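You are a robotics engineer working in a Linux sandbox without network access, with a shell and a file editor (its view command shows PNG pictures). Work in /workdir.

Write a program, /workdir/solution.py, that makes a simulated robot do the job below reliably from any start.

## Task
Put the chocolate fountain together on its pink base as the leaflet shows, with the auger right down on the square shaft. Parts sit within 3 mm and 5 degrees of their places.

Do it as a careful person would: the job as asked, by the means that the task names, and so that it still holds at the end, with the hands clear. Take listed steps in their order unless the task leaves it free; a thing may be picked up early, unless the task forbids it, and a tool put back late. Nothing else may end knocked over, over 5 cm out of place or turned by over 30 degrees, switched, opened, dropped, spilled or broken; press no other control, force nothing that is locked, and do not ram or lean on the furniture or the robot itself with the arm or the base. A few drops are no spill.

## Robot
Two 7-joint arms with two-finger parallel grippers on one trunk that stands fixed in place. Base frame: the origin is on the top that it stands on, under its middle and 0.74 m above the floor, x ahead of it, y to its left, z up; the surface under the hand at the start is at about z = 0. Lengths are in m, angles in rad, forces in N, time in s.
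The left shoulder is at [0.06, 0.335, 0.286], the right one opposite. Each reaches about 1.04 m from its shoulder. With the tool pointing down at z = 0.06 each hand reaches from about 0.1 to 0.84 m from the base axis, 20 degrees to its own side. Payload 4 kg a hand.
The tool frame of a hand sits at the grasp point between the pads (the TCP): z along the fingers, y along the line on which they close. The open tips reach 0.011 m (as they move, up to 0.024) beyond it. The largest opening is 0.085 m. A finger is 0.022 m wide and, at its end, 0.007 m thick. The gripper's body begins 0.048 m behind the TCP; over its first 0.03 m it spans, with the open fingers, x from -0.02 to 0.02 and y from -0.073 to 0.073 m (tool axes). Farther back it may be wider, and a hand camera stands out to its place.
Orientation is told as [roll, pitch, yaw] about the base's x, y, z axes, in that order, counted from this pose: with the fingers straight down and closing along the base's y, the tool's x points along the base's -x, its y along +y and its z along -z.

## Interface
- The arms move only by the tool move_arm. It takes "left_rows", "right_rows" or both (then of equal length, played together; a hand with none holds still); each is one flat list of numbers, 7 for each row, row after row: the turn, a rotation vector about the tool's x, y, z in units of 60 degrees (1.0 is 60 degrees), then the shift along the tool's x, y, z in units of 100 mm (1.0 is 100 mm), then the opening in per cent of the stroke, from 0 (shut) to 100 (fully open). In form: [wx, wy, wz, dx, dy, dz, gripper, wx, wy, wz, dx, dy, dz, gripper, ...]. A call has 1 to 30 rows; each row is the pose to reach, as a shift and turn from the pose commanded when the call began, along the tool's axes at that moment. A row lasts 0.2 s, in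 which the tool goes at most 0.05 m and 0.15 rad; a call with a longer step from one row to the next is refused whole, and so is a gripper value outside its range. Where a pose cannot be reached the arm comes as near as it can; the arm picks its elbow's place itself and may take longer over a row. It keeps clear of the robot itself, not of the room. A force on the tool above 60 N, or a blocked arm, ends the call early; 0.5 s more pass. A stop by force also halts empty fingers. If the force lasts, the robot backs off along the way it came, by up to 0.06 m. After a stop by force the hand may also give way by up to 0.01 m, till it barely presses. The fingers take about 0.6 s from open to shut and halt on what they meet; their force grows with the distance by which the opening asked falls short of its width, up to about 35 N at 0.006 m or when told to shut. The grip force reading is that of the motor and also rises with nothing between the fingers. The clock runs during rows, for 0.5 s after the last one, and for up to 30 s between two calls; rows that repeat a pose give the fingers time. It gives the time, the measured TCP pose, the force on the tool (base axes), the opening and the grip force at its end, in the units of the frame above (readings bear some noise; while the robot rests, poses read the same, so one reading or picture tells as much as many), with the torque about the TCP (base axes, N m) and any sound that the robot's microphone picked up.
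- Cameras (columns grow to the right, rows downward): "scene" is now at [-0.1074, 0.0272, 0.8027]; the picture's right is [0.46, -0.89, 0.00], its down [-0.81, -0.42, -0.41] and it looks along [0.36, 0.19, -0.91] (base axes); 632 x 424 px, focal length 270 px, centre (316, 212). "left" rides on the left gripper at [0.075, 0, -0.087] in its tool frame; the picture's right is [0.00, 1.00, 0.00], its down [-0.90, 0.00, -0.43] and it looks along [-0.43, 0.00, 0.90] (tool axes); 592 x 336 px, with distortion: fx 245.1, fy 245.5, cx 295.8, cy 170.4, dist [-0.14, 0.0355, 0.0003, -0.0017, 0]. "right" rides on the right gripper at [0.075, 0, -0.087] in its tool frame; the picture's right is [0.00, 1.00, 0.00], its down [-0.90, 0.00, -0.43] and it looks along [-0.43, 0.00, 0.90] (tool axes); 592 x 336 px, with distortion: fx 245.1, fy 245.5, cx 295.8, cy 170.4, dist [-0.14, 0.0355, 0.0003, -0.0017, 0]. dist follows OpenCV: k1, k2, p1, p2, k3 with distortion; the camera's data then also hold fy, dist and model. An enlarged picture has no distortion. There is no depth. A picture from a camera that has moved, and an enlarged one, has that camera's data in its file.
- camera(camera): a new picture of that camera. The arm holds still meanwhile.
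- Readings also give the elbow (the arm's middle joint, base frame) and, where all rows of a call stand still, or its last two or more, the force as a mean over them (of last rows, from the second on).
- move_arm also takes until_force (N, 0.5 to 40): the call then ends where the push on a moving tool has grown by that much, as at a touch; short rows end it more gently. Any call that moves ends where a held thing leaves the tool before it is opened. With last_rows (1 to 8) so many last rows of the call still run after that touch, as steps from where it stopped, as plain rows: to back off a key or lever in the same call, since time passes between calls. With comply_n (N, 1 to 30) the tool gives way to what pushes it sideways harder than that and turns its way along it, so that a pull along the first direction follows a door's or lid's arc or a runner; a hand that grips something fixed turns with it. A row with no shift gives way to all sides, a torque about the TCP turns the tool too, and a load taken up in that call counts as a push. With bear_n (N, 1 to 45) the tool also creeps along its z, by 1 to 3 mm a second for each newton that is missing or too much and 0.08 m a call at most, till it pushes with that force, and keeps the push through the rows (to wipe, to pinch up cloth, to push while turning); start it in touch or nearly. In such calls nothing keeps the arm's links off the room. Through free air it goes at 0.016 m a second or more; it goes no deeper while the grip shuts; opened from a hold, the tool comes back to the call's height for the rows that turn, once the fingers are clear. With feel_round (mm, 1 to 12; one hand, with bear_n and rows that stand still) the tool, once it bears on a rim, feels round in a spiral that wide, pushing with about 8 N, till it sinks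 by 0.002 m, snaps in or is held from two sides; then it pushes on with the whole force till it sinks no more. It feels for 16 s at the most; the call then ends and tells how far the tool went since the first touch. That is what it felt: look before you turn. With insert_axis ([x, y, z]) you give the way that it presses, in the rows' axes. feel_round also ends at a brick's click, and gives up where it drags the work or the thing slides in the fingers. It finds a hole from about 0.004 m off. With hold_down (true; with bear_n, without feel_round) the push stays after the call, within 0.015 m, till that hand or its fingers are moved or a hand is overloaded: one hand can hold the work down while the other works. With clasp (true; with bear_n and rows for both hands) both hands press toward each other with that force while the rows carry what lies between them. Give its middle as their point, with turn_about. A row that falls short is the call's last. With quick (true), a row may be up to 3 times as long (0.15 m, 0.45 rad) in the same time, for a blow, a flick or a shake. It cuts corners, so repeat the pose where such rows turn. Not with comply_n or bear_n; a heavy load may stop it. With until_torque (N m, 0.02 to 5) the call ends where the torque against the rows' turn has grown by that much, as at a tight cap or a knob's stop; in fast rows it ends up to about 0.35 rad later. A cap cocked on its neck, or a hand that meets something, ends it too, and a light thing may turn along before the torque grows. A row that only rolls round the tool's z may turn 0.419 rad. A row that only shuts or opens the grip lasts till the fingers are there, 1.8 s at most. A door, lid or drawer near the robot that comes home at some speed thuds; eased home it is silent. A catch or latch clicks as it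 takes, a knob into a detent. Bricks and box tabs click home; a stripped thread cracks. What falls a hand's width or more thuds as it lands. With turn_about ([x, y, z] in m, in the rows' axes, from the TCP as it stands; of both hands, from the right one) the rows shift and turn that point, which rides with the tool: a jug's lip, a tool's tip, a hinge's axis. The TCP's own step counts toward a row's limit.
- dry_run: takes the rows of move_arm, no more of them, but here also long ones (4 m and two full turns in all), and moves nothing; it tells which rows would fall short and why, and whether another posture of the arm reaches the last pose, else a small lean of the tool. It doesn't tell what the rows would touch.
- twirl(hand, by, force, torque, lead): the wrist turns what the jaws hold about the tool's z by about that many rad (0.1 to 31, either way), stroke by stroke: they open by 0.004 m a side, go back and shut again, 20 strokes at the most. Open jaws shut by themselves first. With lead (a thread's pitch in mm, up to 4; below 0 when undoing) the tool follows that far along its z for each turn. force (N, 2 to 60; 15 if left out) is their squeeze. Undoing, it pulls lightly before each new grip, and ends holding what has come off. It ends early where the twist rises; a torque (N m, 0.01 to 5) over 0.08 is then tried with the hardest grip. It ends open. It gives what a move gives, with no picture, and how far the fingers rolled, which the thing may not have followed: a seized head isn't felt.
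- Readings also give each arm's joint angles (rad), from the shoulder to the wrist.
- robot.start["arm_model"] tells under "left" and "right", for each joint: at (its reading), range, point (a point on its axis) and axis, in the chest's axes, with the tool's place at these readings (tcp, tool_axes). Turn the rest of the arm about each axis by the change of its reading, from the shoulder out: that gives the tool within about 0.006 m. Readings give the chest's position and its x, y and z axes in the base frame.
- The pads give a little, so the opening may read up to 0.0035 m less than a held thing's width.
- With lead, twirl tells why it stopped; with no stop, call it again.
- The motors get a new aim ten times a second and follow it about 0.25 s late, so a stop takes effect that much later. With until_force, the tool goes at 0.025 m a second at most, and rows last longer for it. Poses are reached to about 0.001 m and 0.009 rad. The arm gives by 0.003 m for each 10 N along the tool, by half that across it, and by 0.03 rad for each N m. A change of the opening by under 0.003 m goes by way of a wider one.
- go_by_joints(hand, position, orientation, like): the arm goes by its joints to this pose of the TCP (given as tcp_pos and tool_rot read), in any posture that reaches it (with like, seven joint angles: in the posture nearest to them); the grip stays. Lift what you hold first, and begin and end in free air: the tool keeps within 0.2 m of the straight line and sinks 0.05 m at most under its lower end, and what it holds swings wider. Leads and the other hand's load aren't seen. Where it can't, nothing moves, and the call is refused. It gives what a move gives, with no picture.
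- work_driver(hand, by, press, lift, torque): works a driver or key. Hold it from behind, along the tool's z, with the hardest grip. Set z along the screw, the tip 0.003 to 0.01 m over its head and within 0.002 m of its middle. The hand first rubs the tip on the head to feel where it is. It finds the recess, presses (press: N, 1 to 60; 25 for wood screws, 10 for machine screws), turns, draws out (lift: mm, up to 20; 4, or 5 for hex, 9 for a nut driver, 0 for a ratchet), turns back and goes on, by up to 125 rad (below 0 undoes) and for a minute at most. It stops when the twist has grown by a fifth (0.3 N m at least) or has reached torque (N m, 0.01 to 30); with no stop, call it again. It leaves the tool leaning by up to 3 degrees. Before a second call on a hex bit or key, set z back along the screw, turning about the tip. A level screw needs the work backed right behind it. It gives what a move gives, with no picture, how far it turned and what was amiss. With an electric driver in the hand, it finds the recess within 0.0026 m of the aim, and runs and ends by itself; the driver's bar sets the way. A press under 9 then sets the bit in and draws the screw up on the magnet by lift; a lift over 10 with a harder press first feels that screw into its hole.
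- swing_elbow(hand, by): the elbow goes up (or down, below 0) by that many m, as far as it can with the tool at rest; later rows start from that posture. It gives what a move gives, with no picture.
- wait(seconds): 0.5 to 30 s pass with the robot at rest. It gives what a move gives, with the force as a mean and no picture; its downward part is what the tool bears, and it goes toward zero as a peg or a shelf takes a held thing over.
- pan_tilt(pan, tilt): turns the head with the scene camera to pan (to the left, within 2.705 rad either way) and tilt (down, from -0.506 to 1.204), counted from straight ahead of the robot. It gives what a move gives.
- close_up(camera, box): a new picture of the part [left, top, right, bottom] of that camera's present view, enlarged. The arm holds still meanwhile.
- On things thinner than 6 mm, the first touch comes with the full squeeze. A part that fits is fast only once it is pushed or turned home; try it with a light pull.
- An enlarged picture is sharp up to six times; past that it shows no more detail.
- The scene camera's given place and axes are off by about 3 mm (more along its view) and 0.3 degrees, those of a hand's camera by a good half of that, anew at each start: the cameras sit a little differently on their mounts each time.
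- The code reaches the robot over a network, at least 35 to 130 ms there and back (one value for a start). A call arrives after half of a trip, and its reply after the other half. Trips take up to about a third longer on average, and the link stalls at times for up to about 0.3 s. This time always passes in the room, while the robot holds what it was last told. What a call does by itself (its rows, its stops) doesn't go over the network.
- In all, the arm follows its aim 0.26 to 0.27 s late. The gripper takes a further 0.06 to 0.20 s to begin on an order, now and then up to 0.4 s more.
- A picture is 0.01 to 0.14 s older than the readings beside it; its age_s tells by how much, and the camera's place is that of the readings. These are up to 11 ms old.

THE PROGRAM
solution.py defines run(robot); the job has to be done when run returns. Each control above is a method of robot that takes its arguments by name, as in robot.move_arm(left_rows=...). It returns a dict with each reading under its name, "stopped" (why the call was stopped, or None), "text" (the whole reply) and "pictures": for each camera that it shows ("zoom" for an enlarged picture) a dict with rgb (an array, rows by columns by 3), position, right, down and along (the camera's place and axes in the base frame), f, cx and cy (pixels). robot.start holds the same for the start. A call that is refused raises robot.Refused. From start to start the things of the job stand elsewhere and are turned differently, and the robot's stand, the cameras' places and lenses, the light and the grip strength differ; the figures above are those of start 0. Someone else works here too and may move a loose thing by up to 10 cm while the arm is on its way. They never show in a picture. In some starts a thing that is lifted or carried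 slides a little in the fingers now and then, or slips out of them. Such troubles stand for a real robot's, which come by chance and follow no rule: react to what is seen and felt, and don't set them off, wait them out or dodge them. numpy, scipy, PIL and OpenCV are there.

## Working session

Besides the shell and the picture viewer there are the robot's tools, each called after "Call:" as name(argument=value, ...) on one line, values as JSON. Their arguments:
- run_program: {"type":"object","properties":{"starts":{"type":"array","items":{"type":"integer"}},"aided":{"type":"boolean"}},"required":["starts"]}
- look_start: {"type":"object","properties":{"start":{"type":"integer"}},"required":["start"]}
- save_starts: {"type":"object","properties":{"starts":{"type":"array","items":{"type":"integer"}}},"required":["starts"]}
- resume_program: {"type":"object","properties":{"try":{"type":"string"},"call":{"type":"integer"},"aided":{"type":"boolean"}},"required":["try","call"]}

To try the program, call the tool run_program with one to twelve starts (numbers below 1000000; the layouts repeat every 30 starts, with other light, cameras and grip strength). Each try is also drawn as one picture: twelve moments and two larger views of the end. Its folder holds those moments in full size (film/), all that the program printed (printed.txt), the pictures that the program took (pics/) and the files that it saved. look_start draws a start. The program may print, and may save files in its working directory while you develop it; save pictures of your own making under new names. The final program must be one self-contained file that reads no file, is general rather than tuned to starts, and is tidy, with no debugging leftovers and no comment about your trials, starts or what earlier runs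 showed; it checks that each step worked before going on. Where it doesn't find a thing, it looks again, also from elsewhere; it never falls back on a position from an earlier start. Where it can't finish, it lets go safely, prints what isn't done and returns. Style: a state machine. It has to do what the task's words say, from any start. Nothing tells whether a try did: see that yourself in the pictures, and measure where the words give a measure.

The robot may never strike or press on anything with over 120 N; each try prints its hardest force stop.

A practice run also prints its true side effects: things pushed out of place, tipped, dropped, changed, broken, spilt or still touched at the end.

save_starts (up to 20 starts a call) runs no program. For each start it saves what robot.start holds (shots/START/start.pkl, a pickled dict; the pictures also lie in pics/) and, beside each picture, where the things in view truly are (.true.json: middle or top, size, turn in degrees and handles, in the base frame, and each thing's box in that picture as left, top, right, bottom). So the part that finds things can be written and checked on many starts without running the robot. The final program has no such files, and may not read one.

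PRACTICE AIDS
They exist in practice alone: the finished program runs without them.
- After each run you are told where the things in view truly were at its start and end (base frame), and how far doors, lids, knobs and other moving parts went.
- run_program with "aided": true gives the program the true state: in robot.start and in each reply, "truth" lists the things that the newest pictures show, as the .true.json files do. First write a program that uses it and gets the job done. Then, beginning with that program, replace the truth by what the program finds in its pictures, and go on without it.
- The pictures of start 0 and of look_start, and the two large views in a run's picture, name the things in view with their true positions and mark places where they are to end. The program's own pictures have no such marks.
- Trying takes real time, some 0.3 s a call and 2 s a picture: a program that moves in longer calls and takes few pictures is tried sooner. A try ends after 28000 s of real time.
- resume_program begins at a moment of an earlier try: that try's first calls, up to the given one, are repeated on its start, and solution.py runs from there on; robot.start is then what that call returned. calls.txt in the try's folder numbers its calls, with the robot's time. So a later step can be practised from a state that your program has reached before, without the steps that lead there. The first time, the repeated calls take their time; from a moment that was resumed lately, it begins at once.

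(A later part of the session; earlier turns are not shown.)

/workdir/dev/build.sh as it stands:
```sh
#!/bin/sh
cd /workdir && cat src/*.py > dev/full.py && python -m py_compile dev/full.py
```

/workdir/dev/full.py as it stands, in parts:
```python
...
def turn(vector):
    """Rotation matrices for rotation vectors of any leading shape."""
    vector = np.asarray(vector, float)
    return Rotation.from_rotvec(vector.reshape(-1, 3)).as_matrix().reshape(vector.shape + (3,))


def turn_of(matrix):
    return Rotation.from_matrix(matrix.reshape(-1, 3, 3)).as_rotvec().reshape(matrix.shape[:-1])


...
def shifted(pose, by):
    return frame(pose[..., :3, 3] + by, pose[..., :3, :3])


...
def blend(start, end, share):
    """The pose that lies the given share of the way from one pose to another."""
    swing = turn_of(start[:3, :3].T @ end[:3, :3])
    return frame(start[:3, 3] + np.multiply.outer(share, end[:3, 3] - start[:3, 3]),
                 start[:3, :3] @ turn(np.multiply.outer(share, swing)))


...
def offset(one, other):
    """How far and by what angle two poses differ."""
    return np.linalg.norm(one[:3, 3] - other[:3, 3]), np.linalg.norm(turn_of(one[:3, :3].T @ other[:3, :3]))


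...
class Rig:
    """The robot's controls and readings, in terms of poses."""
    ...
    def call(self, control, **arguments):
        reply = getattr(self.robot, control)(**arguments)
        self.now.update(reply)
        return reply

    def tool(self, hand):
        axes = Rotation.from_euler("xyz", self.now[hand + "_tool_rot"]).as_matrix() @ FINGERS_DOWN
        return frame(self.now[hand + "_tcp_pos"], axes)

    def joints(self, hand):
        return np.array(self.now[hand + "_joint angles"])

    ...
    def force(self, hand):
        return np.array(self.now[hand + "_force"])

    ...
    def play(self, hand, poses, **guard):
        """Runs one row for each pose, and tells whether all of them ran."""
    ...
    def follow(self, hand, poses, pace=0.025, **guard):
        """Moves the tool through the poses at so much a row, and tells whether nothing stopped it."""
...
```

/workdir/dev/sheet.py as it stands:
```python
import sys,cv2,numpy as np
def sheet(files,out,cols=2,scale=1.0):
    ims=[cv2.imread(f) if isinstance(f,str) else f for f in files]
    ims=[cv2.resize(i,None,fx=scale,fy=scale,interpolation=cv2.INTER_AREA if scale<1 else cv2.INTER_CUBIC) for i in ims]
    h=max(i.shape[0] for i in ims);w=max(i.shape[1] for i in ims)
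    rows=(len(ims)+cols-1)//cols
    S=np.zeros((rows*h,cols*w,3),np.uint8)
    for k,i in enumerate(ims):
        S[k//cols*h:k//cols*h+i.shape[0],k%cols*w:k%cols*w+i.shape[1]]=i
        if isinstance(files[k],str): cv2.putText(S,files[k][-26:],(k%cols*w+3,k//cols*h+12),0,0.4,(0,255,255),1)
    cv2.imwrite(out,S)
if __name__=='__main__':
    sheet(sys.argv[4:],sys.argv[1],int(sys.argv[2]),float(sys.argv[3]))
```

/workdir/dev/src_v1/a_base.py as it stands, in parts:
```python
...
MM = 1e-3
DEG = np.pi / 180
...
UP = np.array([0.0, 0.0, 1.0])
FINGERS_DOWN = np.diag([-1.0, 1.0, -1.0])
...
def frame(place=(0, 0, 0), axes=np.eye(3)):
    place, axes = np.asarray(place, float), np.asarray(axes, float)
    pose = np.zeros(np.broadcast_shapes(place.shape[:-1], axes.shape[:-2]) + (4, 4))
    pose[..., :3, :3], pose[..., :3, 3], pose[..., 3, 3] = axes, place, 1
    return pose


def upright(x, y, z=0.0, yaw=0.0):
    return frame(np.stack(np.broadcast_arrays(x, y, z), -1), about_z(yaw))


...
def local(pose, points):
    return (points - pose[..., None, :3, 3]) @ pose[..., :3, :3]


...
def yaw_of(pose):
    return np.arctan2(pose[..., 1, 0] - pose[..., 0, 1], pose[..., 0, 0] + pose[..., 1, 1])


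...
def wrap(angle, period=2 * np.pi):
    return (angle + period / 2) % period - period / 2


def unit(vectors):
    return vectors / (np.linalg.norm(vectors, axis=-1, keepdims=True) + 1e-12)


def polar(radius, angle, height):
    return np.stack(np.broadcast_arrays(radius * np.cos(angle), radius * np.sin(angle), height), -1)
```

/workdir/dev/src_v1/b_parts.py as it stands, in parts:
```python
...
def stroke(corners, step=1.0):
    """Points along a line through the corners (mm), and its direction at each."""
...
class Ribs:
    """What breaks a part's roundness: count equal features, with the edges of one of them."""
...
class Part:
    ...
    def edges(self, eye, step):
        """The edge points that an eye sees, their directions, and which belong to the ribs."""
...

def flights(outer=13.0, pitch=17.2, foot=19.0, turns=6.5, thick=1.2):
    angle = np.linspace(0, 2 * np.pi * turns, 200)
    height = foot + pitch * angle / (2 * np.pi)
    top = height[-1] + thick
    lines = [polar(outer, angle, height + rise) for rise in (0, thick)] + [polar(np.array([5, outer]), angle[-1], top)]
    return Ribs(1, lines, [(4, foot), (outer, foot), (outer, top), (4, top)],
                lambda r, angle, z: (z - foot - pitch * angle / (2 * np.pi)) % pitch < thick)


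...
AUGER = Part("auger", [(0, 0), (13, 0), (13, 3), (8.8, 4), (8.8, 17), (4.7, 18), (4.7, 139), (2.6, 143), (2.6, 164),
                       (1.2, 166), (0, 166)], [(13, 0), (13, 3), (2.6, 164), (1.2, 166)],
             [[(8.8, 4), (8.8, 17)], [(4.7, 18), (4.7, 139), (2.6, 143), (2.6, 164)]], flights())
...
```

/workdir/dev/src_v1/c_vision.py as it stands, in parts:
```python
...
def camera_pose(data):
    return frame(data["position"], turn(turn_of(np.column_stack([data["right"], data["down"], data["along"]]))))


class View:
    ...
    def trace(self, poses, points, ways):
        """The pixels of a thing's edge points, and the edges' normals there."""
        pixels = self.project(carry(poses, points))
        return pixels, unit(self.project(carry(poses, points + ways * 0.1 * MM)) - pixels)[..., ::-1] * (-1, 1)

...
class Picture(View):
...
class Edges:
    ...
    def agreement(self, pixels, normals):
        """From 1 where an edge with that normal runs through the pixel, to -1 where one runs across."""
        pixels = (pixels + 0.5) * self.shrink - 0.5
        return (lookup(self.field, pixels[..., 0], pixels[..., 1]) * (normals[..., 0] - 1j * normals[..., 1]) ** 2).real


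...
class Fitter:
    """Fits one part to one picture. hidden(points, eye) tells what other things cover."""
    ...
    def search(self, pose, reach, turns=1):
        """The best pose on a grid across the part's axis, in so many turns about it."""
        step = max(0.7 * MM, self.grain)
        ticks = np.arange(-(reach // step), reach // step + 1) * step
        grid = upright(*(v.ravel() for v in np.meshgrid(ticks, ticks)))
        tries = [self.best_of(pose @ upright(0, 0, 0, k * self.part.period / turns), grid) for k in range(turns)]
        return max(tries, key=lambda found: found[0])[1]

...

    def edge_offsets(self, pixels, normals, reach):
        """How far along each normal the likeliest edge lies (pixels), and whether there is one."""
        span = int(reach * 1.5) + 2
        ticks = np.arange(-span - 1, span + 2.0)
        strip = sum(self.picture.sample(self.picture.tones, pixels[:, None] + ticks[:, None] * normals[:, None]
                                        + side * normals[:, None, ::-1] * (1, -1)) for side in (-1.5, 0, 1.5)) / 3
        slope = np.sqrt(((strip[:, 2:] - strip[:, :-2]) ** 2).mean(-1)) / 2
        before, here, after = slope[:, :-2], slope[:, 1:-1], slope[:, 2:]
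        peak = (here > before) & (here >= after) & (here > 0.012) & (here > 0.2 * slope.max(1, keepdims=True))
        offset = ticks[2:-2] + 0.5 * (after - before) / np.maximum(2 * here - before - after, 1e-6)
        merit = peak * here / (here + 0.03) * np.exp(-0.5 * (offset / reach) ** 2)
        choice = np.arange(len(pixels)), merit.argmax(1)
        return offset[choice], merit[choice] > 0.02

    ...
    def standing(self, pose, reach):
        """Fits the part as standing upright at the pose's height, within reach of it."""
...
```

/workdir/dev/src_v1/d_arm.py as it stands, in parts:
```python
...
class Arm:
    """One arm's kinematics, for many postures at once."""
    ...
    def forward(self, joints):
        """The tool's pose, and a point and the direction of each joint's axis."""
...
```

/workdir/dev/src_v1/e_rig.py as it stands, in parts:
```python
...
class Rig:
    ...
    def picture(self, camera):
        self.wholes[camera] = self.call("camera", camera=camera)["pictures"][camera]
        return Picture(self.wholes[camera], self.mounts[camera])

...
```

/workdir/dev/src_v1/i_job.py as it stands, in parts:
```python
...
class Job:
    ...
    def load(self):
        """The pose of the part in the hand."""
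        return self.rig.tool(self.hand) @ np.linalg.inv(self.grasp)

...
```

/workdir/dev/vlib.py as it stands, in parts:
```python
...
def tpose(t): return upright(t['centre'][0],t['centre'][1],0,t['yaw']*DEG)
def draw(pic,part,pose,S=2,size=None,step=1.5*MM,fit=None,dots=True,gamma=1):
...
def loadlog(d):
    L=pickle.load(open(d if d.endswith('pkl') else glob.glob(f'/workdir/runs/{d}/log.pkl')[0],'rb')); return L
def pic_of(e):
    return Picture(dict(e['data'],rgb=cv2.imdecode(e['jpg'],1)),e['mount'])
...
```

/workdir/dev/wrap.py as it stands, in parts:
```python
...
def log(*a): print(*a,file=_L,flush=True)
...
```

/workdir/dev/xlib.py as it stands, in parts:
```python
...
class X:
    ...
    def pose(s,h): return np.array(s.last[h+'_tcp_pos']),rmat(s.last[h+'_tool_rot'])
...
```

View /workdir/pics/a.png

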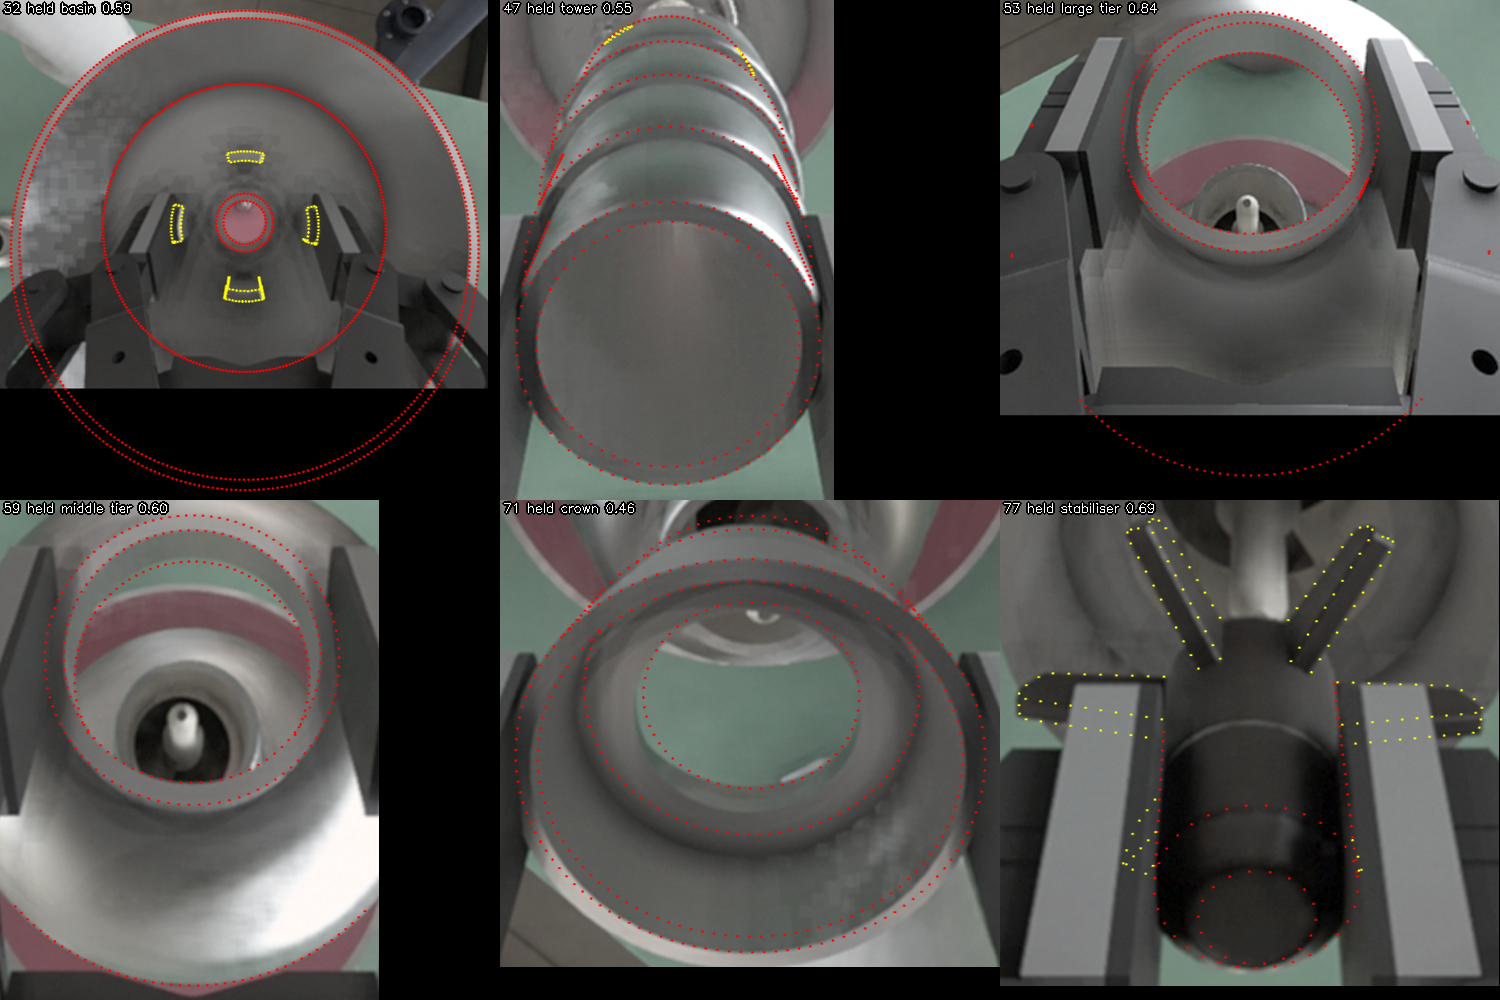

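View /workdir/pics/b.png

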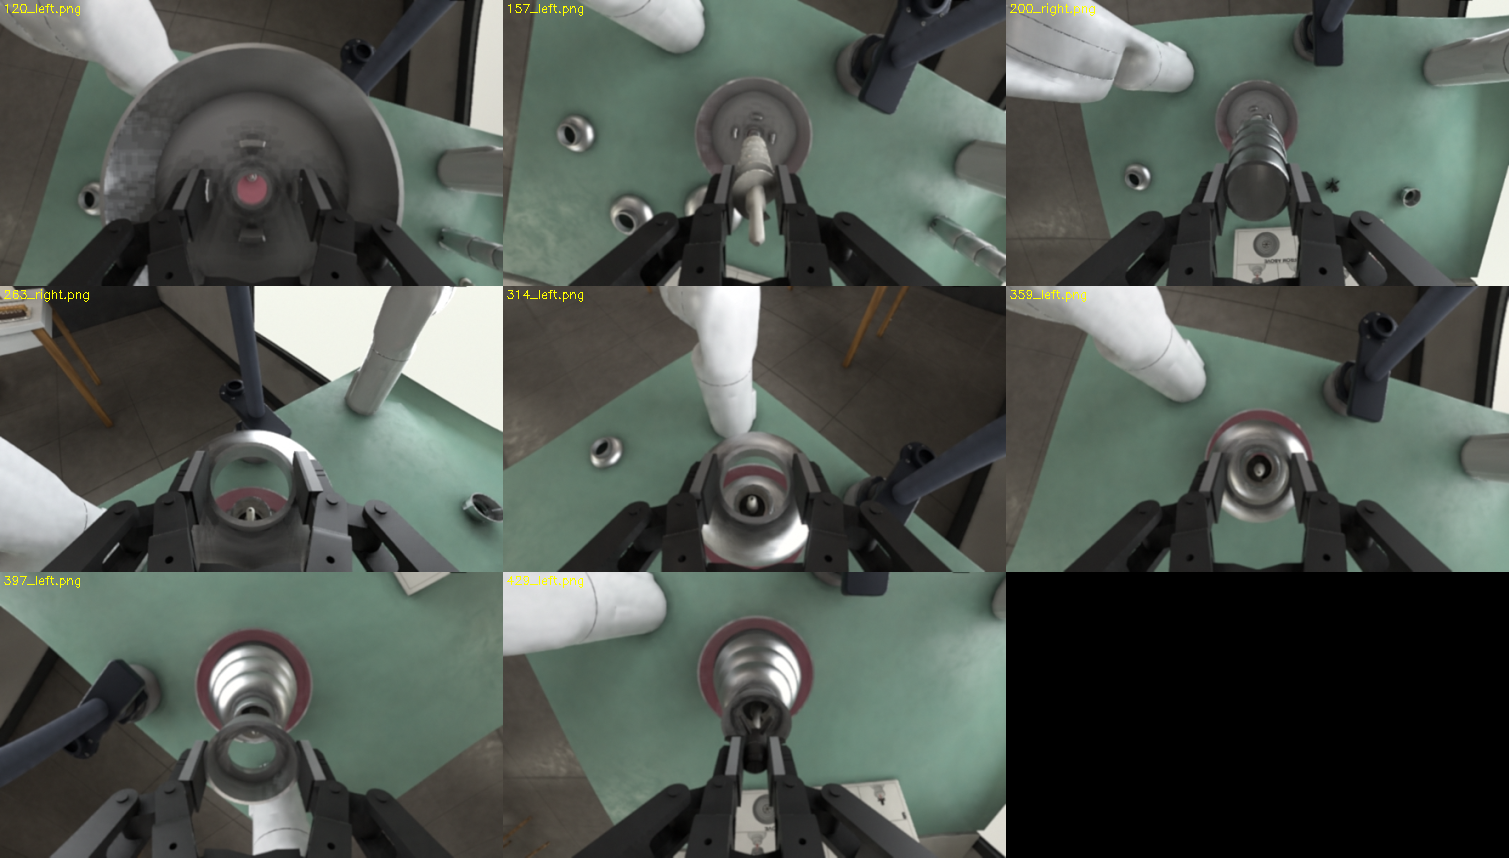

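```bash
cd /workdir && python - <<'E'
p='/workdir/src/b_parts.py'; s=open(p).read()
s=s.replace('''def flights(outer=13.0, pitch=17.2, foot=19.0, turns=6.5, thick=1.2):
    angle = np.linspace(0, 2 * np.pi * turns, 200)
    height = foot + pitch * angle / (2 * np.pi)
    top = height[-1] + thick
    lines = [polar(outer, angle, height + rise) for rise in (0, thick)] + [polar(np.array([5, outer]), angle[-1], top)]
    return Ribs(1, lines, [(4, foot), (outer, foot), (outer, top), (4, top)],
                lambda r, angle, z: (z - foot - pitch * angle / (2 * np.pi)) % pitch < thick)
''','''def flight(turns, radius=13.0):
    """Points on the upper face of the auger's flight, so many turns on from its upper end."""
    return polar(radius, (2 * turns + 1) * np.pi, 132 + 17.2 * turns)


def flights(thick=1.2):
    edge = flight(np.linspace(-6.5, 0, 200))
    foot, top = edge[0, 2] - thick, edge[-1, 2]
    return Ribs(1, [edge, edge - thick * UP, flight(0, np.array([5, 13]))], [(4, foot), (13, foot), (13, top), (4, top)],
                lambda r, angle, z: (flight(angle / (2 * np.pi) - 0.5)[..., 2] - z) % 17.2 < thick)
''')
open(p,'w').write(s)
p='/workdir/src/c_vision.py'; s=open(p).read()
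s=s.replace('''    def edge_offsets(self''','''    def flight_end(self, pose):
        """The auger's pose, turned to where its flight comes to an end."""
        lines = (flight(np.linspace(-0.12, 0, 5)), flight(0, np.array([6, 13])), flight(np.linspace(0, 0.12, 5)))
        strokes = [stroke(line, 0.5) for line in lines]
        points, ways = map(np.vstack, zip(*strokes))
        weights = np.repeat((1, 2, -1), [len(line) for line, _ in strokes])
        poses = pose @ upright(0, 0, np.linspace(-2, 2, 9)[:, None] * MM, np.arange(0, 360, 1.5) * DEG)
        scores = self.edges.agreement(*self.picture.trace(poses, points * MM, ways)) @ weights
        return frame(pose[:3, 3], poses[0, scores.max(0).argmax(), :3, :3])

    def edge_offsets(self''')
open(p,'w').write(s)
E
sh dev/build.sh; cat > dev/t12.py <<'E'
from vlib import *
mounts,P0=pickle.load(open('dev/cal.pkl','rb'))
for s in (7,17):
  for d in pickle.load(open(f'runs/011_start{s}/log.pkl','rb')):
    if d['name']!='fountain auger': continue
    for m in (mounts[s,d['cam']],np.zeros(6)):
        T=tpose(d['truth']); F=Fitter(Picture(d['pic'],m),AUGER,T,nothing); f=F.standing(T,.006); e=F.flight_end(f.pose)
        print(s,d['cam'],f'{f.match:.2f}',round(wrap(yaw_of(f.pose)-yaw_of(T))/DEG),round(wrap(yaw_of(e)-yaw_of(T))/DEG),end=' | ')
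    print()
L=loadlog('015_start39')
for k in (7,36,37,39):
    e=L['pics'][k]; F=Fitter(pic_of(e),AUGER,e['pose'],nothing); print(k,yaw_of(e['pose'])/DEG,yaw_of(F.flight_end(e['pose']))/DEG,e['truth']['yaw'])
E
python dev/t12.py
```

```text
7 left 0.58 2 -1 | 7 left 0.62 3 0 | 
7 left 0.70 -4 -11 | 7 left 0.67 -26 -11 | 
7 left 0.62 -4 -29 | 7 left 0.59 0 -28 | 
17 left 0.72 -1 -1 | 17 left 0.70 -42 -1 | 
17 left 0.58 -1 -7 | 17 left 0.60 3 -5 | 
7 -81.51333031277943 -68.01333031277943 -73.0
36 -170.59981217775598 -77.59981217775598 -73.0
37 -105.70271982902824 -131.20271982902827 -73.0
39 -152.18244822506279 -173.1824482250628 -121.0
```

```bash
cd /workdir && python - <<'E'
p='/workdir/src/c_vision.py'; s=open(p).read()
s=s.replace('''        scores = self.edges.agreement(*self.picture.trace(poses, points * MM, ways)) @ weights
''','''        eyes = local(poses[4], self.picture.eye)[..., :2] / MM
        toward = (points[:, :2] * unit(eyes)).sum(-1)
        seen = (toward > 0) | ((points[:, :2] ** 2).sum(-1) - toward ** 2 > 5.2 ** 2)
        scores = (self.edges.agreement(*self.picture.trace(poses, points * MM, ways)) * seen) @ weights
''')
open(p,'w').write(s)
E
sh dev/build.sh; python dev/t12.py; cat > dev/t13.py <<'E'
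from vlib import *
mounts,P0=pickle.load(open('dev/cal.pkl','rb')); ims=[]
for s in (7,17):
  for d in pickle.load(open(f'runs/011_start{s}/log.pkl','rb')):
    if d['name']!='fountain auger': continue
    T=tpose(d['truth']); F=Fitter(Picture(d['pic'],mounts[s,d['cam']]),AUGER,T,nothing); f=F.standing(T,.006); e=F.flight_end(f.pose)
    ims.append(draw(F.picture,AUGER,e,size=480))
sheet(ims,'pics/a.png',5)
E
python dev/t13.py
```

```text
7 left 0.58 2 -1 | 7 left 0.62 3 -1 | 
7 left 0.70 -4 -31 | 7 left 0.67 -26 -30 | 
7 left 0.62 -4 104 | 7 left 0.59 0 107 | 
17 left 0.72 -1 -1 | 17 left 0.70 -42 -1 | 
17 left 0.58 -1 142 | 17 left 0.60 3 144 | 
7 -81.51333031277943 -68.01333031277943 -73.0
36 -170.59981217775598 -131.59981217775598 -73.0
37 -105.70271982902824 38.29728017097175 -73.0
39 -152.18244822506279 -23.18244822506279 -121.0
```

View /workdir/pics/a.png

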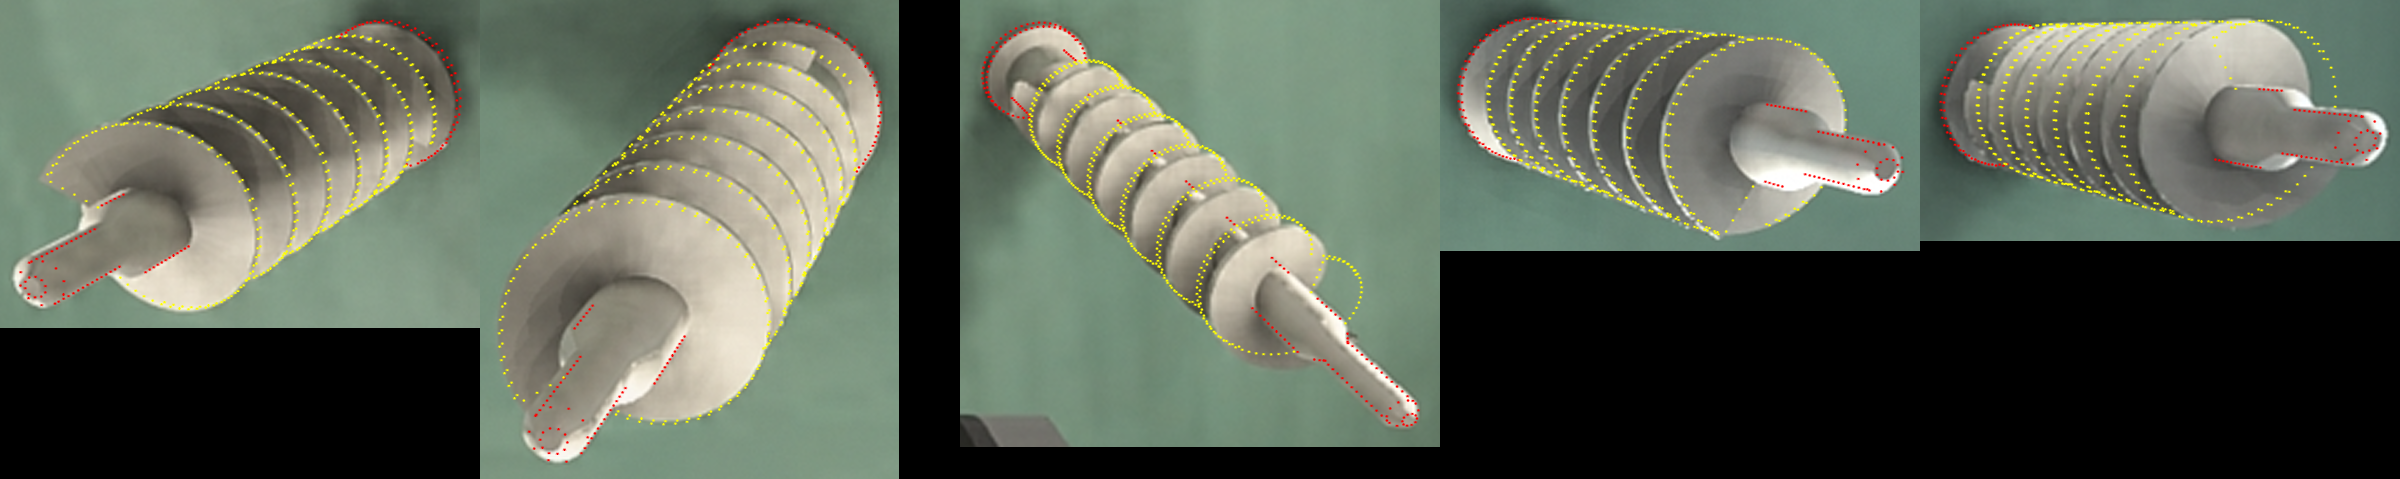

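```bash
cd /workdir && python - <<'E'
p='/workdir/src/c_vision.py'; s=open(p).read()
a=s.index('    def flight_end'); b=s.index('    def edge_offsets'); s=s[:a]+s[b:]
open(p,'w').write(s)
E
sh dev/build.sh; cat > dev/e8.py <<'E'
import pickle
np.set_printoptions(precision=2,suppress=True,linewidth=200)
def run(robot):
    L=pickle.load(open('/workdir/runs/015_start39/log.pkl','rb')) if 0 else None
    class R:
        pass
    rig=Rig.__new__(Rig); rig.robot=robot; rig.now=dict(robot.start); rig.grips={'left':0.,'right':100.}
    h='left'; T0=rig.tool(h); P=upright(.1765,-.1402,.091,0); g=np.linalg.inv(P)@T0
    load=lambda: rig.tool(h)@np.linalg.inv(g)
    def rep(tag): T=load(); print(tag,f"t{rig.now['time']:.1f}",T[:3,3]*1000,f'{yaw_of(T)/DEG:.1f}',rig.force(h),rig.now[h+'_torque'],(rig.now['stopped'] or '')[:70])
    at=lambda z,a: upright(.1765,-.1402,z,a*DEG)@g
    rig.follow(h,[at(.075,0)],.0012,until_force=3); rep('touch')
    for a in range(-60,5,5):
        rig.follow(h,[at(.086,yaw_of(load())/DEG),at(.086,a)],.01); rig.follow(h,[at(.076,a)],.0012,until_force=4); rep(a)
    rig.follow(h,[at(.086,yaw_of(load())/DEG),at(.086,-75)],.01); rig.follow(h,[at(.076,-75)],.0012,until_force=3); rep('start')
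    z=load()[2,3]
    rig.play(h,[at(z,-75+2*k) for k in range(1,31)],bear_n=4,until_torque=.15); rep('bear'); print(rig.now['text'][-300:])
E
cat dev/full.py dev/e8.py > solution.py
```

```text
(no output)
```

Call:
resume_program(try="015_start39", call=134, aided=true)

```text
start 39: the program ran to its end; ended at 336 s after 30 calls; force stops 0; side effects: cf auger is still touched; picture: runs/016_start39/film.png
truly, at the start (base frame, m): fountain base middle [0.178, -0.139, 0.042], turned 120.0 degrees; fountain basin middle [0.181, 0.151, 0.018], turned 54.0 degrees; fountain auger middle [0.307, 0.395, 0.083], turned -73.0 degrees; fountain tower middle [0.217, 0.341, 0.078], turned 45.0 degrees; large fountain tier middle [0.361, -0.152, 0.018], turned -83.0 degrees; middle fountain tier middle [0.444, -0.309, 0.016], turned 70.0 degrees; small fountain tier middle [0.316, -0.464, 0.015], turned -56.0 degrees; fountain crown middle [0.4, 0.274, 0.014], turned -81.0 degrees; auger stabiliser middle [0.358, 0.051, 0.017], turned -59.0 degrees; leaflet middle [0.571, -0.002, 0.133], turned -89.0 degrees
truly, at the end (base frame, m): fountain base middle [0.178, -0.139, 0.042], turned 120.0 degrees; fountain basin middle [0.178, -0.14, 0.074], turned 103.0 degrees; fountain auger middle [0.177, -0.14, 0.157], turned -140.0 degrees; fountain tower middle [0.217, 0.341, 0.078], turned 45.0 degrees; large fountain tier middle [0.361, -0.152, 0.018], turned -83.0 degrees; middle fountain tier middle [0.444, -0.309, 0.016], turned 70.0 degrees; small fountain tier middle [0.316, -0.464, 0.015], turned -56.0 degrees; fountain crown middle [0.4, 0.274, 0.014], turned -81.0 degrees; auger stabiliser middle [0.358, 0.051, 0.017], turned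 -59.0 degrees; leaflet middle [0.571, -0.002, 0.133], turned -89.0 degrees
ool changed by as muc
-60 t287.2 [ 177.41 -140.6    84.89] -60.2 [0.5 0.1 0.7] [0.03, 0.07, -0.02] stopped in row 5 (left hand): the force on the tool changed by as much
-55 t289.8 [ 176.46 -141.76   84.96] -55.0 [-0.1  0.2  0.9] [0.0, 0.0, -0.03] stopped in row 4 (left hand): the force on the tool changed by as much
-50 t292.9 [ 176.37 -138.43   82.82] -49.8 [-0.2  0.6  0.1] [0.1, -0.02, 0.04] stopped in row 7 (left hand): the force on the tool changed by as much
-45 t295.4 [ 176.72 -141.62   85.19] -45.2 [-0.1  0.4  1.2] [-0.03, -0.02, 0.03] stopped in row 4 (left hand): the force on the tool changed by as much
-40 t298.7 [ 175.83 -138.71   81.67] -40.2 [0.1 1.6 0.5] [0.23, 0.04, -0.01] stopped in row 7 (left hand): the force on the tool changed by as much
-35 t301.2 [ 176.66 -141.92   85.06] -34.9 [-0.2 -0.8 -0.5] [-0.01, -0.02, 0.0] stopped in row 3 (left hand): the force on the tool changed by as much
-30 t304.8 [ 175.52 -138.82   76.53] -29.8 [ 0.5  2.6 -0.4] [0.28, -0.02, -0.01] 
-25 t307.6 [ 177.1  -141.76   84.97] -24.9 [-0.1 -0.2  0. ] [-0.02, -0.04, -0.02] stopped in row 4 (left hand): the force on the tool changed by as much
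-20 t310.8 [ 175.59 -138.71   80.66] -20.0 [-0.2  0.8  0.7] [0.14, 0.01, 0.01] stopped in row 7 (left hand): the force on the tool changed by as much
-15 t313.5 [ 177.32 -141.69   85.1 ] -15.1 [ 0.   0.7 -0.6] [-0.02, -0.03, -0.01] stopped in row 5 (left hand): the force on the tool changed by as much
-10 t316.7 [ 175.58 -139.06   81.01] -10.0 [-0.4 -0.3  1.6] [0.03, 0.04, -0.04] stopped in row 7 (left hand): the force on the tool changed by as much
-5 t319.9 [ 175.44 -139.39   81.54] -5.1 [0.5 0.5 0.7] [0.01, 0.0, 0.02] stopped in row 7 (left hand): the force on the tool changed by as much
0 t323.0 [ 176.42 -139.69   82.41] 0.1 [-0.7 -0.2  0.6] [0.01, 0.04, 0.01] stopped in row 7 (left hand): the force on the tool changed by as much
start t329.5 [ 176.9  -140.72   84.8 ] -74.9 [-0.4 -0.2  1.2] [0.0, 0.02, 0.01] stopped in row 4 (left hand): the force on the tool changed by as much
bear t336.0 [ 175.53 -139.     75.06] -18.3 [0.2 0.2 0. ] [0.01, -0.02, -0.1] stopped in row 30 (left hand): the torque grew by the amount asked; th
 joints allow a turn about the tool's z of: [2.094, -5.585]
chest position: [0.0, 0.0001, 0.286]
chest axes: [[1.0, 0.0, 0.0], [0.0, 1.0, 0.0], [0.0, 0.0, 1.0]]
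head pan, tilt: [0.0, 1.101]
stopped in row 30 (left hand): the torque grew by the amount asked; the commanded pose is now the measured one
```

```bash
cd /workdir && cat > dev/e8.py <<'E'
import pickle
np.set_printoptions(precision=1,suppress=True,linewidth=200)
def run(robot):
    rig=Rig.__new__(Rig); rig.robot=robot; rig.now=dict(robot.start); rig.grips={'left':0.,'right':100.}
    h='left'; T0=rig.tool(h); P=upright(.1765,-.1402,.091,0); g=np.linalg.inv(P)@T0
    S=dict(cmd=T0); out=open('log.txt','w')
    def go(poses,pace=.01,**k):
        rows=[S['cmd']]
        for p in poses:
            d,a=offset(rows[-1],p); n=max(1,int(np.ceil(max(d/pace,a/.1)))); rows+=list(blend(rows[-1],p,np.arange(1,n+1)/n))
        st=np.linalg.inv(S['cmd'])@np.array(rows[1:])
        rig.call('move_arm',left_rows=np.hstack([turn_of(st[:,:3,:3])/(60*DEG),st[:,:3,3]*10,np.zeros((len(st),1))]).ravel().tolist(),**k); S['cmd']=rows[-1]
    at=lambda z,a,x=0,y=0: upright(.1765+x,-.1402+y,z,a*DEG)@g
    def rep(tag):
        T=rig.tool(h); C=S['cmd']
        print(f"{tag:10} t{rig.now['time']:.1f} tcp",(T-C)[:3,3]*1000,'rot',turn_of(T[:3,:3]@C[:3,:3].T)*1000,'foot',((T-C)@np.linalg.inv(g))[:3,3]*1000,'q',(rig.joints(h)*1000).round().astype(int),rig.now['stopped'] or '',file=out)
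    go([at(.12,0)]); rep('up')
    for k in range(3): go([S['cmd']]*3); rep('hold')
    go([at(.1,0)],.0012); rep('slow')
    for k in range(2): go([S['cmd']]*3); rep('hold')
    for a in range(-10,-40,-5):
        go([at(.105,a+5),at(.105,a)]); go([at(.1,a)],.0012); rep(f'hop{a}')
    for k in range(1,9): go([at(.1,-35,0,k*.0005)]); rep(f'y+{k*.5}')
    for k in range(7,0,-1): go([at(.1,-35,0,k*.0005)]); rep(f'y+{k*.5}')
    for z in (.2,.18,.16,.14,.12,.1): go([at(z,0)],.02 if z==.2 else .0012); rep(f'z{z}')
    for z in (.2,.18,.16,.14,.12,.1): go([at(z,0)],.02 if z==.2 else .004); rep(f'fast z{z}')
E
cat dev/full.py dev/e8.py > solution.py
```

```text
(no output)
```

Call:
resume_program(try="015_start39", call=134)

```text
start 39: the program ran to its end; ended at 350 s after 46 calls; force stops 0; side effects: cf auger is still touched; picture: runs/017_start39/film.png
truly, at the start (base frame, m): fountain base middle [0.178, -0.139, 0.042], turned 120.0 degrees; fountain basin middle [0.181, 0.151, 0.018], turned 54.0 degrees; fountain auger middle [0.307, 0.395, 0.083], turned -73.0 degrees; fountain tower middle [0.217, 0.341, 0.078], turned 45.0 degrees; large fountain tier middle [0.361, -0.152, 0.018], turned -83.0 degrees; middle fountain tier middle [0.444, -0.309, 0.016], turned 70.0 degrees; small fountain tier middle [0.316, -0.464, 0.015], turned -56.0 degrees; fountain crown middle [0.4, 0.274, 0.014], turned -81.0 degrees; auger stabiliser middle [0.358, 0.051, 0.017], turned -59.0 degrees; leaflet middle [0.571, -0.002, 0.133], turned -89.0 degrees
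truly, at the end (base frame, m): fountain base middle [0.178, -0.139, 0.042], turned 120.0 degrees; fountain basin middle [0.178, -0.14, 0.074], turned 103.0 degrees; fountain auger middle [0.179, -0.141, 0.182], turned -122.0 degrees; fountain tower middle [0.217, 0.341, 0.078], turned 45.0 degrees; large fountain tier middle [0.361, -0.152, 0.018], turned -83.0 degrees; middle fountain tier middle [0.444, -0.309, 0.016], turned 70.0 degrees; small fountain tier middle [0.316, -0.464, 0.015], turned -56.0 degrees; fountain crown middle [0.4, 0.274, 0.014], turned -81.0 degrees; auger stabiliser middle [0.358, 0.051, 0.017], turned -59.0 degrees; leaflet middle [0.571, -0.002, 0.133], turned -89.0 degrees
```

```bash
cd /workdir && cat runs/017*/log.txt
```

```text
up         t279.9 tcp [0.  0.1 1. ] rot [ 1.8  0.7 -0.5] foot [-0.1  0.3  1. ] q [ 637  642 -913 1440  271 1236 1241] 
hold       t281.1 tcp [0.  0.  0.7] rot [ 1.8  0.7 -0.5] foot [-0.1  0.2  0.7] q [ 637  642 -913 1440  271 1236 1241] 
hold       t282.3 tcp [0.  0.  0.8] rot [ 1.8  0.7 -0.5] foot [-0.1  0.2  0.8] q [ 637  642 -913 1440  271 1236 1241] 
hold       t283.5 tcp [0.  0.  0.7] rot [ 1.8  0.7 -0.5] foot [-0.1  0.2  0.7] q [ 637  642 -913 1440  271 1236 1241] 
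slow       t287.5 tcp [ 0.3 -0.1  0.1] rot [ 1.8  0.7 -0.5] foot [0.2 0.1 0.1] q [ 641  663 -901 1478  284 1182 1237] 
hold       t288.7 tcp [ 0.3 -0.2  0.3] rot [ 1.8  0.7 -0.5] foot [0.2 0.  0.3] q [ 641  663 -901 1478  284 1182 1237] 
hold       t289.9 tcp [ 0.3 -0.2  0.2] rot [ 1.8  0.7 -0.5] foot [0.2 0.  0.2] q [ 641  663 -901 1478  284 1182 1237] 
hop-10     t292.5 tcp [ 0.3 -0.   0.1] rot [ 4.  -0.2 -2.4] foot [0.3 0.5 0.1] q [ 656  707 -932 1422  325 1258 1377] 
hop-15     t295.1 tcp [0.5 0.3 0.6] rot [ 4.  -0.5 -8.2] foot [0.6 0.8 0.6] q [ 663  728 -949 1396  344 1295 1450] 
hop-20     t297.6 tcp [0.5 0.  0.2] rot [ 3.9 -0.9 -5.9] foot [0.6 0.5 0.2] q [ 672  747 -963 1372  363 1328 1520] 
hop-25     t300.2 tcp [ 0.4 -0.4  0.7] rot [ 2.   0.9 -5.1] foot [ 0.3 -0.1  0.7] q [ 682  766 -977 1347  382 1365 1590] 
hop-30     t302.8 tcp [-0.1 -0.2  0.1] rot [-0.1 -1.  -3.4] foot [ 0.  -0.2  0.1] q [ 693  784 -990 1328  403 1393 1656] 
hop-35     t305.4 tcp [0.6 0.1 0.2] rot [ 6.4 -2.5 -2.8] foot [0.9 0.9 0.2] q [  710   803 -1000  1297   424  1436  1726] 
y+0.5      t306.2 tcp [0.5 0.5 0.2] rot [ 6.4 -2.5 -2.8] foot [0.8 1.3 0.2] q [  709   801 -1000  1302   424  1433  1726] 
y+1.0      t307.0 tcp [ 0.6 -0.1  0.4] rot [ 6.4 -2.5 -2.8] foot [0.9 0.7 0.4] q [  709   801 -1000  1300   424  1435  1726] 
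y+1.5      t307.8 tcp [ 0.5  0.4 -0.3] rot [ 6.4 -2.5 -2.8] foot [ 0.8  1.2 -0.3] q [  705   799 -1002  1306   422  1431  1726] 
y+2.0      t308.6 tcp [ 0.6 -0.3  0. ] rot [ 6.4 -2.5 -2.8] foot [0.9 0.5 0. ] q [  705   799 -1000  1306   422  1431  1726] 
y+2.5      t309.4 tcp [ 0.5 -0.8 -0.1] rot [ 6.4 -2.5 -2.8] foot [ 0.8  0.  -0.1] q [  705   799 -1000  1306   422  1431  1726] 
y+3.0      t310.2 tcp [ 0.6 -0.3 -0.1] rot [ 6.4 -2.5 -2.8] foot [ 0.9  0.5 -0.1] q [  703   798 -1002  1309   422  1429  1726] 
y+3.5      t310.9 tcp [ 0.6  0.5 -0.1] rot [ 6.4 -2.5 -2.8] foot [ 0.9  1.3 -0.1] q [  700   796 -1002  1314   421  1428  1726] 
y+4.0      t311.8 tcp [ 0.5 -0.2  1.2] rot [ 6.4 -2.5 -2.8] foot [0.8 0.6 1.2] q [  702   796 -1004  1311   421  1431  1726] 
y+3.5      t312.5 tcp [0.5 0.4 1.1] rot [ 6.4 -2.5 -2.8] foot [0.8 1.2 1.1] q [  702   796 -1004  1311   421  1431  1726] 
y+3.0      t313.3 tcp [ 0.5 -0.3  0.7] rot [ 6.4 -2.5 -2.8] foot [0.8 0.5 0.7] q [  703   798 -1002  1307   422  1431  1726] 
y+2.5      t314.1 tcp [0.4 0.3 0.6] rot [ 6.4 -2.5 -2.8] foot [0.7 1.1 0.6] q [  703   798 -1002  1307   421  1431  1726] 
y+2.0      t314.9 tcp [ 0.4 -0.1 -0.5] rot [ 6.4 -2.5 -2.8] foot [ 0.7  0.7 -0.5] q [  705   799 -1000  1306   422  1431  1726] 
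y+1.5      t315.7 tcp [ 0.3  0.5 -0.4] rot [ 6.4 -2.5 -2.8] foot [ 0.6  1.3 -0.4] q [  705   799 -1000  1307   422  1431  1726] 
y+1.0      t316.5 tcp [ 0.4 -0.4 -0.7] rot [ 6.4 -2.5 -2.8] foot [ 0.7  0.4 -0.7] q [  709   801 -1000  1302   424  1431  1726] 
y+0.5      t317.3 tcp [ 0.3  0.2 -0.6] rot [ 6.4 -2.5 -2.8] foot [ 0.6  1.  -0.6] q [  709   801 -1000  1302   424  1431  1726] 
z0.2       t319.4 tcp [-0.2  0.   0.7] rot [ 0.2 -3.1 -4.8] foot [0.2 0.1 0.7] q [ 656  579 -932 1255  223 1454 1253] 
z0.18      t323.4 tcp [-0.3  0.   0. ] rot [-0.7 -3.5 -6.5] foot [ 0.1 -0.  -0. ] q [ 649  592 -927 1309  232 1396 1255] 
z0.16      t327.4 tcp [-0.2  0.1  0.1] rot [-0.7 -3.5 -6.5] foot [0.2 0.1 0.1] q [ 635  613 -946 1356  258 1342 1241] 
z0.14      t331.4 tcp [ 0.  -0.1  0. ] rot [-0.7 -3.5 -6.5] foot [ 0.4 -0.1 -0. ] q [ 634  628 -937 1401  271 1288 1237] 
z0.12      t335.4 tcp [0.3 0.2 0.2] rot [-0.7 -3.5 -6.5] foot [0.7 0.2 0.2] q [ 634  646 -927 1442  283 1236 1236] 
z0.1       t339.4 tcp [ 0.4 -0.3 -0.3] rot [-0.7 -3.5 -6.5] foot [ 0.8 -0.3 -0.3] q [ 637  667 -915 1478  298 1183 1232] 
fast z0.2  t341.1 tcp [-0.1  0.2  0.1] rot [-0.7 -3.5 -6.5] foot [0.3 0.2 0.1] q [ 649  585 -951 1257  236 1456 1244] 
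fast z0.18 t342.9 tcp [ 0.6 -0.3 -0.7] rot [-0.7 -3.5 -6.5] foot [ 1.  -0.3 -0.7] q [ 642  599 -944 1306  244 1398 1246] 
fast z0.16 t344.8 tcp [ 0.  -0.4 -0.2] rot [-0.7 -3.5 -6.5] foot [ 0.4 -0.4 -0.2] q [ 639  613 -937 1354  255 1342 1244] 
fast z0.14 t346.4 tcp [ 0.6 -0.5 -0.7] rot [-0.7 -3.5 -6.5] foot [ 1.  -0.5 -0.7] q [ 637  628 -929 1400  265 1288 1243] 
fast z0.12 t348.2 tcp [0.3 0.1 0.2] rot [-0.7 -3.5 -6.5] foot [0.7 0.1 0.2] q [ 637  644 -920 1442  278 1236 1241] 
fast z0.1  t349.7 tcp [ 0.1 -0.3 -0.3] rot [-0.7 -3.5 -6.5] foot [ 0.5 -0.3 -0.3] q [ 641  665 -908 1478  293 1182 1236] 
```

```bash
cd /workdir && cat > dev/t14.py <<'E'
from vlib import *
import re
L=loadlog('015_start39'); A=Arm(L['start']['arm_model']['left'],L['start']['chest position'])
prev=None
for l in open('runs/017_start39/log.txt'):
    if not l.startswith(('y+','z0','fast')): continue
    q=np.array(re.search(r'q \[(.*)\]',l).group(1).split(),float)/1000; T=A.forward(q)[0]
    if prev is None or l.startswith('z0.2'): prev=T
    print(l[:10],(T-prev)[:3,3]*1000,turn_of(T[:3,:3]@prev[:3,:3].T)*1000)
for e in L['pics'][22:60:3]:
    h=e['camera']
    if h=='scene': continue
    n=e['now']; T=frame(n[h+'_tcp_pos'],Rotation.from_euler('xyz',n[h+'_tool_rot']).as_matrix()@FINGERS_DOWN); Cm=np.linalg.inv(T)@camera_pose(e['data'])
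    F=Arm(L['start']['arm_model'][h],L['start']['chest position']).forward(np.array(n[h+'_joint angles']))[0]
    print(h,n[h+'_tcp_pos'],n[h+'_tool_rot'],Cm[:3,3]*1000,turn_of(Cm[:3,:3])*1000,'fk',(F-T)[:3,3]*1000,turn_of(F[:3,:3]@T[:3,:3].T)*1000)
print(e['data'])
E
python dev/t14.py
```

```text
y+0.5      [0. 0. 0.] [0. 0. 0.]
y+1.0      [ 0.412 -0.083  0.482] [ 0.349 -0.182  0.744]
y+1.5      [-0.119  1.01   0.431] [-0.929  1.604  1.036]
y+2.0      [0.605 1.234 0.014] [0.161 0.674 2.431]
y+2.5      [0.605 1.234 0.014] [0.161 0.674 2.431]
y+3.0      [0.273 1.651 0.124] [-1.127  1.055  1.692]
y+3.5      [ 0.539  3.409 -0.144] [0.706 0.718 2.106]
y+4.0      [-0.505  2.81   0.995] [ 0.134  1.364 -0.186]
y+3.5      [-0.505  2.81   0.995] [ 0.134  1.364 -0.186]
y+3.0      [0.685 1.567 0.606] [-0.781  0.871  2.432]
y+2.5      [0.388 1.585 0.678] [-0.673  1.847  2.623]
y+2.0      [0.605 1.234 0.014] [0.161 0.674 2.431]
y+1.5      [ 0.423  1.585 -0.21 ] [0.959 0.704 1.828]
y+1.0      [-0.048 -0.616 -0.034] [-1.941  0.125  0.464]
y+0.5      [-0.048 -0.616 -0.034] [-1.941  0.125  0.464]
z0.2       [0. 0. 0.] [0. 0. 0.]
z0.18      [  0.234   0.411 -21.394] [ 1.9    0.066 -2.063]
z0.16      [ -0.139  -0.358 -40.457] [-1.351 -0.348 -2.613]
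z0.14      [  0.081  -0.152 -60.457] [-0.377 -2.185 -1.601]
z0.12      [ -0.037   0.15  -80.361] [ 0.29  -0.698 -3.112]
z0.1       [   0.284   -0.901 -100.333] [-1.3    0.022 -2.301]
fast z0.2  [-0.35   0.656 -0.605] [ 1.622 -0.955 -2.116]
fast z0.18 [  1.048  -0.457 -21.074] [ 0.136  0.042 -0.774]
fast z0.16 [  0.998  -0.719 -41.31 ] [ 0.352 -0.858 -0.769]
fast z0.14 [  0.285  -0.127 -61.255] [ 1.225  0.338 -2.238]
fast z0.12 [ -0.028   0.458 -80.605] [ 1.477 -0.356 -4.09 ]
fast z0.1  [  -0.087   -0.979 -100.594] [-0.705  0.25  -2.932]
right [0.2217, 0.1225, 0.1064] [0.001, 0.525, -0.63] [ 75.18   -0.859 -86.233] [-347.791 -349.933 1543.224] fk [-0.021  0.373  0.513] [ 1.178 -2.266 -0.626]
right [0.4095, -0.3274, 0.9778] [-3.108, 1.501, 0.035] [ 74.497   0.402 -87.722] [-349.51  -351.544 1541.356] fk [-0.547 -0.412  1.078] [ 0.161 -2.184 -0.079]
left [0.3095, 0.4055, 0.162] [0.004, 0.242, 1.216] [ 75.768   1.331 -87.384] [-348.223 -347.482 1541.701] fk [-0.307  0.463  0.286] [ 0.483 -0.66   1.227]
{'position': array([-0.097,  0.   ,  0.806]), 'right': array([ 0., -1.,  0.]), 'down': array([-0.89 ,  0.   , -0.455]), 'along': array([ 0.455,  0.   , -0.89 ]), 'f': 1681.6, 'cx': 6.8, 'cy': 23.6, 'age_s': 0.099}
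```

```bash
cd /workdir && cat > dev/e8.py <<'E'
import pickle
def run(robot):
    rig=Rig.__new__(Rig); rig.robot=robot; rig.now=dict(robot.start); rig.grips={'left':0.,'right':100.}
    h='left'; T0=rig.tool(h); P=upright(.1765,-.1402,.091,0); g=np.linalg.inv(P)@T0
    S=dict(cmd=T0); D=[]
    def go(poses,pace=.02,**k):
        rows=[S['cmd']]
        for p in poses:
            d,a=offset(rows[-1],p); n=max(1,int(np.ceil(max(d/pace,a/.1)))); rows+=list(blend(rows[-1],p,np.arange(1,n+1)/n))
        st=np.linalg.inv(S['cmd'])@np.array(rows[1:])
        rig.call('move_arm',left_rows=np.hstack([turn_of(st[:,:3,:3])/(60*DEG),st[:,:3,3]*10,np.zeros((len(st),1))]).ravel().tolist(),**k); S['cmd']=rows[-1]
    R=np.random.default_rng(0); C=upright(.1765,-.1402,.12,0)@g
    for k in range(26):
        if k<10: go([shifted(C,(0,k*.0005,0))])
        else: go([C@frame(R.normal(0,.006,3),turn(R.normal(0,.03,3)))])
        T=rig.tool(h); r=rig.call('close_up',camera=h,box=[146,20,446,230])
        D.append(dict(cmd=S['cmd'],read=T,read2=rig.tool(h),q=rig.joints(h),pic=r['pictures']['zoom'],truth=r.get('truth')))
    pickle.dump(D,open('log.pkl','wb'))
E
cat dev/full.py dev/e8.py > solution.py
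```

```text
(no output)
```

Call:
resume_program(try="015_start39", call=134)

```text
start 39: the program ran to its end; ended at 303 s after 52 calls; force stops 0; side effects: cf auger is still touched; picture: runs/018_start39/film.png
truly, at the start (base frame, m): fountain base middle [0.178, -0.139, 0.042], turned 120.0 degrees; fountain basin middle [0.181, 0.151, 0.018], turned 54.0 degrees; fountain auger middle [0.307, 0.395, 0.083], turned -73.0 degrees; fountain tower middle [0.217, 0.341, 0.078], turned 45.0 degrees; large fountain tier middle [0.361, -0.152, 0.018], turned -83.0 degrees; middle fountain tier middle [0.444, -0.309, 0.016], turned 70.0 degrees; small fountain tier middle [0.316, -0.464, 0.015], turned -56.0 degrees; fountain crown middle [0.4, 0.274, 0.014], turned -81.0 degrees; auger stabiliser middle [0.358, 0.051, 0.017], turned -59.0 degrees; leaflet middle [0.571, -0.002, 0.133], turned -89.0 degrees
truly, at the end (base frame, m): fountain base middle [0.178, -0.139, 0.042], turned 120.0 degrees; fountain basin middle [0.178, -0.14, 0.074], turned 103.0 degrees; fountain auger middle [0.178, -0.13, 0.204], turned -124.0 degrees; fountain tower middle [0.217, 0.341, 0.078], turned 45.0 degrees; large fountain tier middle [0.361, -0.152, 0.018], turned -83.0 degrees; middle fountain tier middle [0.444, -0.309, 0.016], turned 70.0 degrees; small fountain tier middle [0.316, -0.464, 0.015], turned -56.0 degrees; fountain crown middle [0.4, 0.274, 0.014], turned -81.0 degrees; auger stabiliser middle [0.358, 0.051, 0.017], turned -59.0 degrees; leaflet middle [0.571, -0.002, 0.133], turned -89.0 degrees
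```

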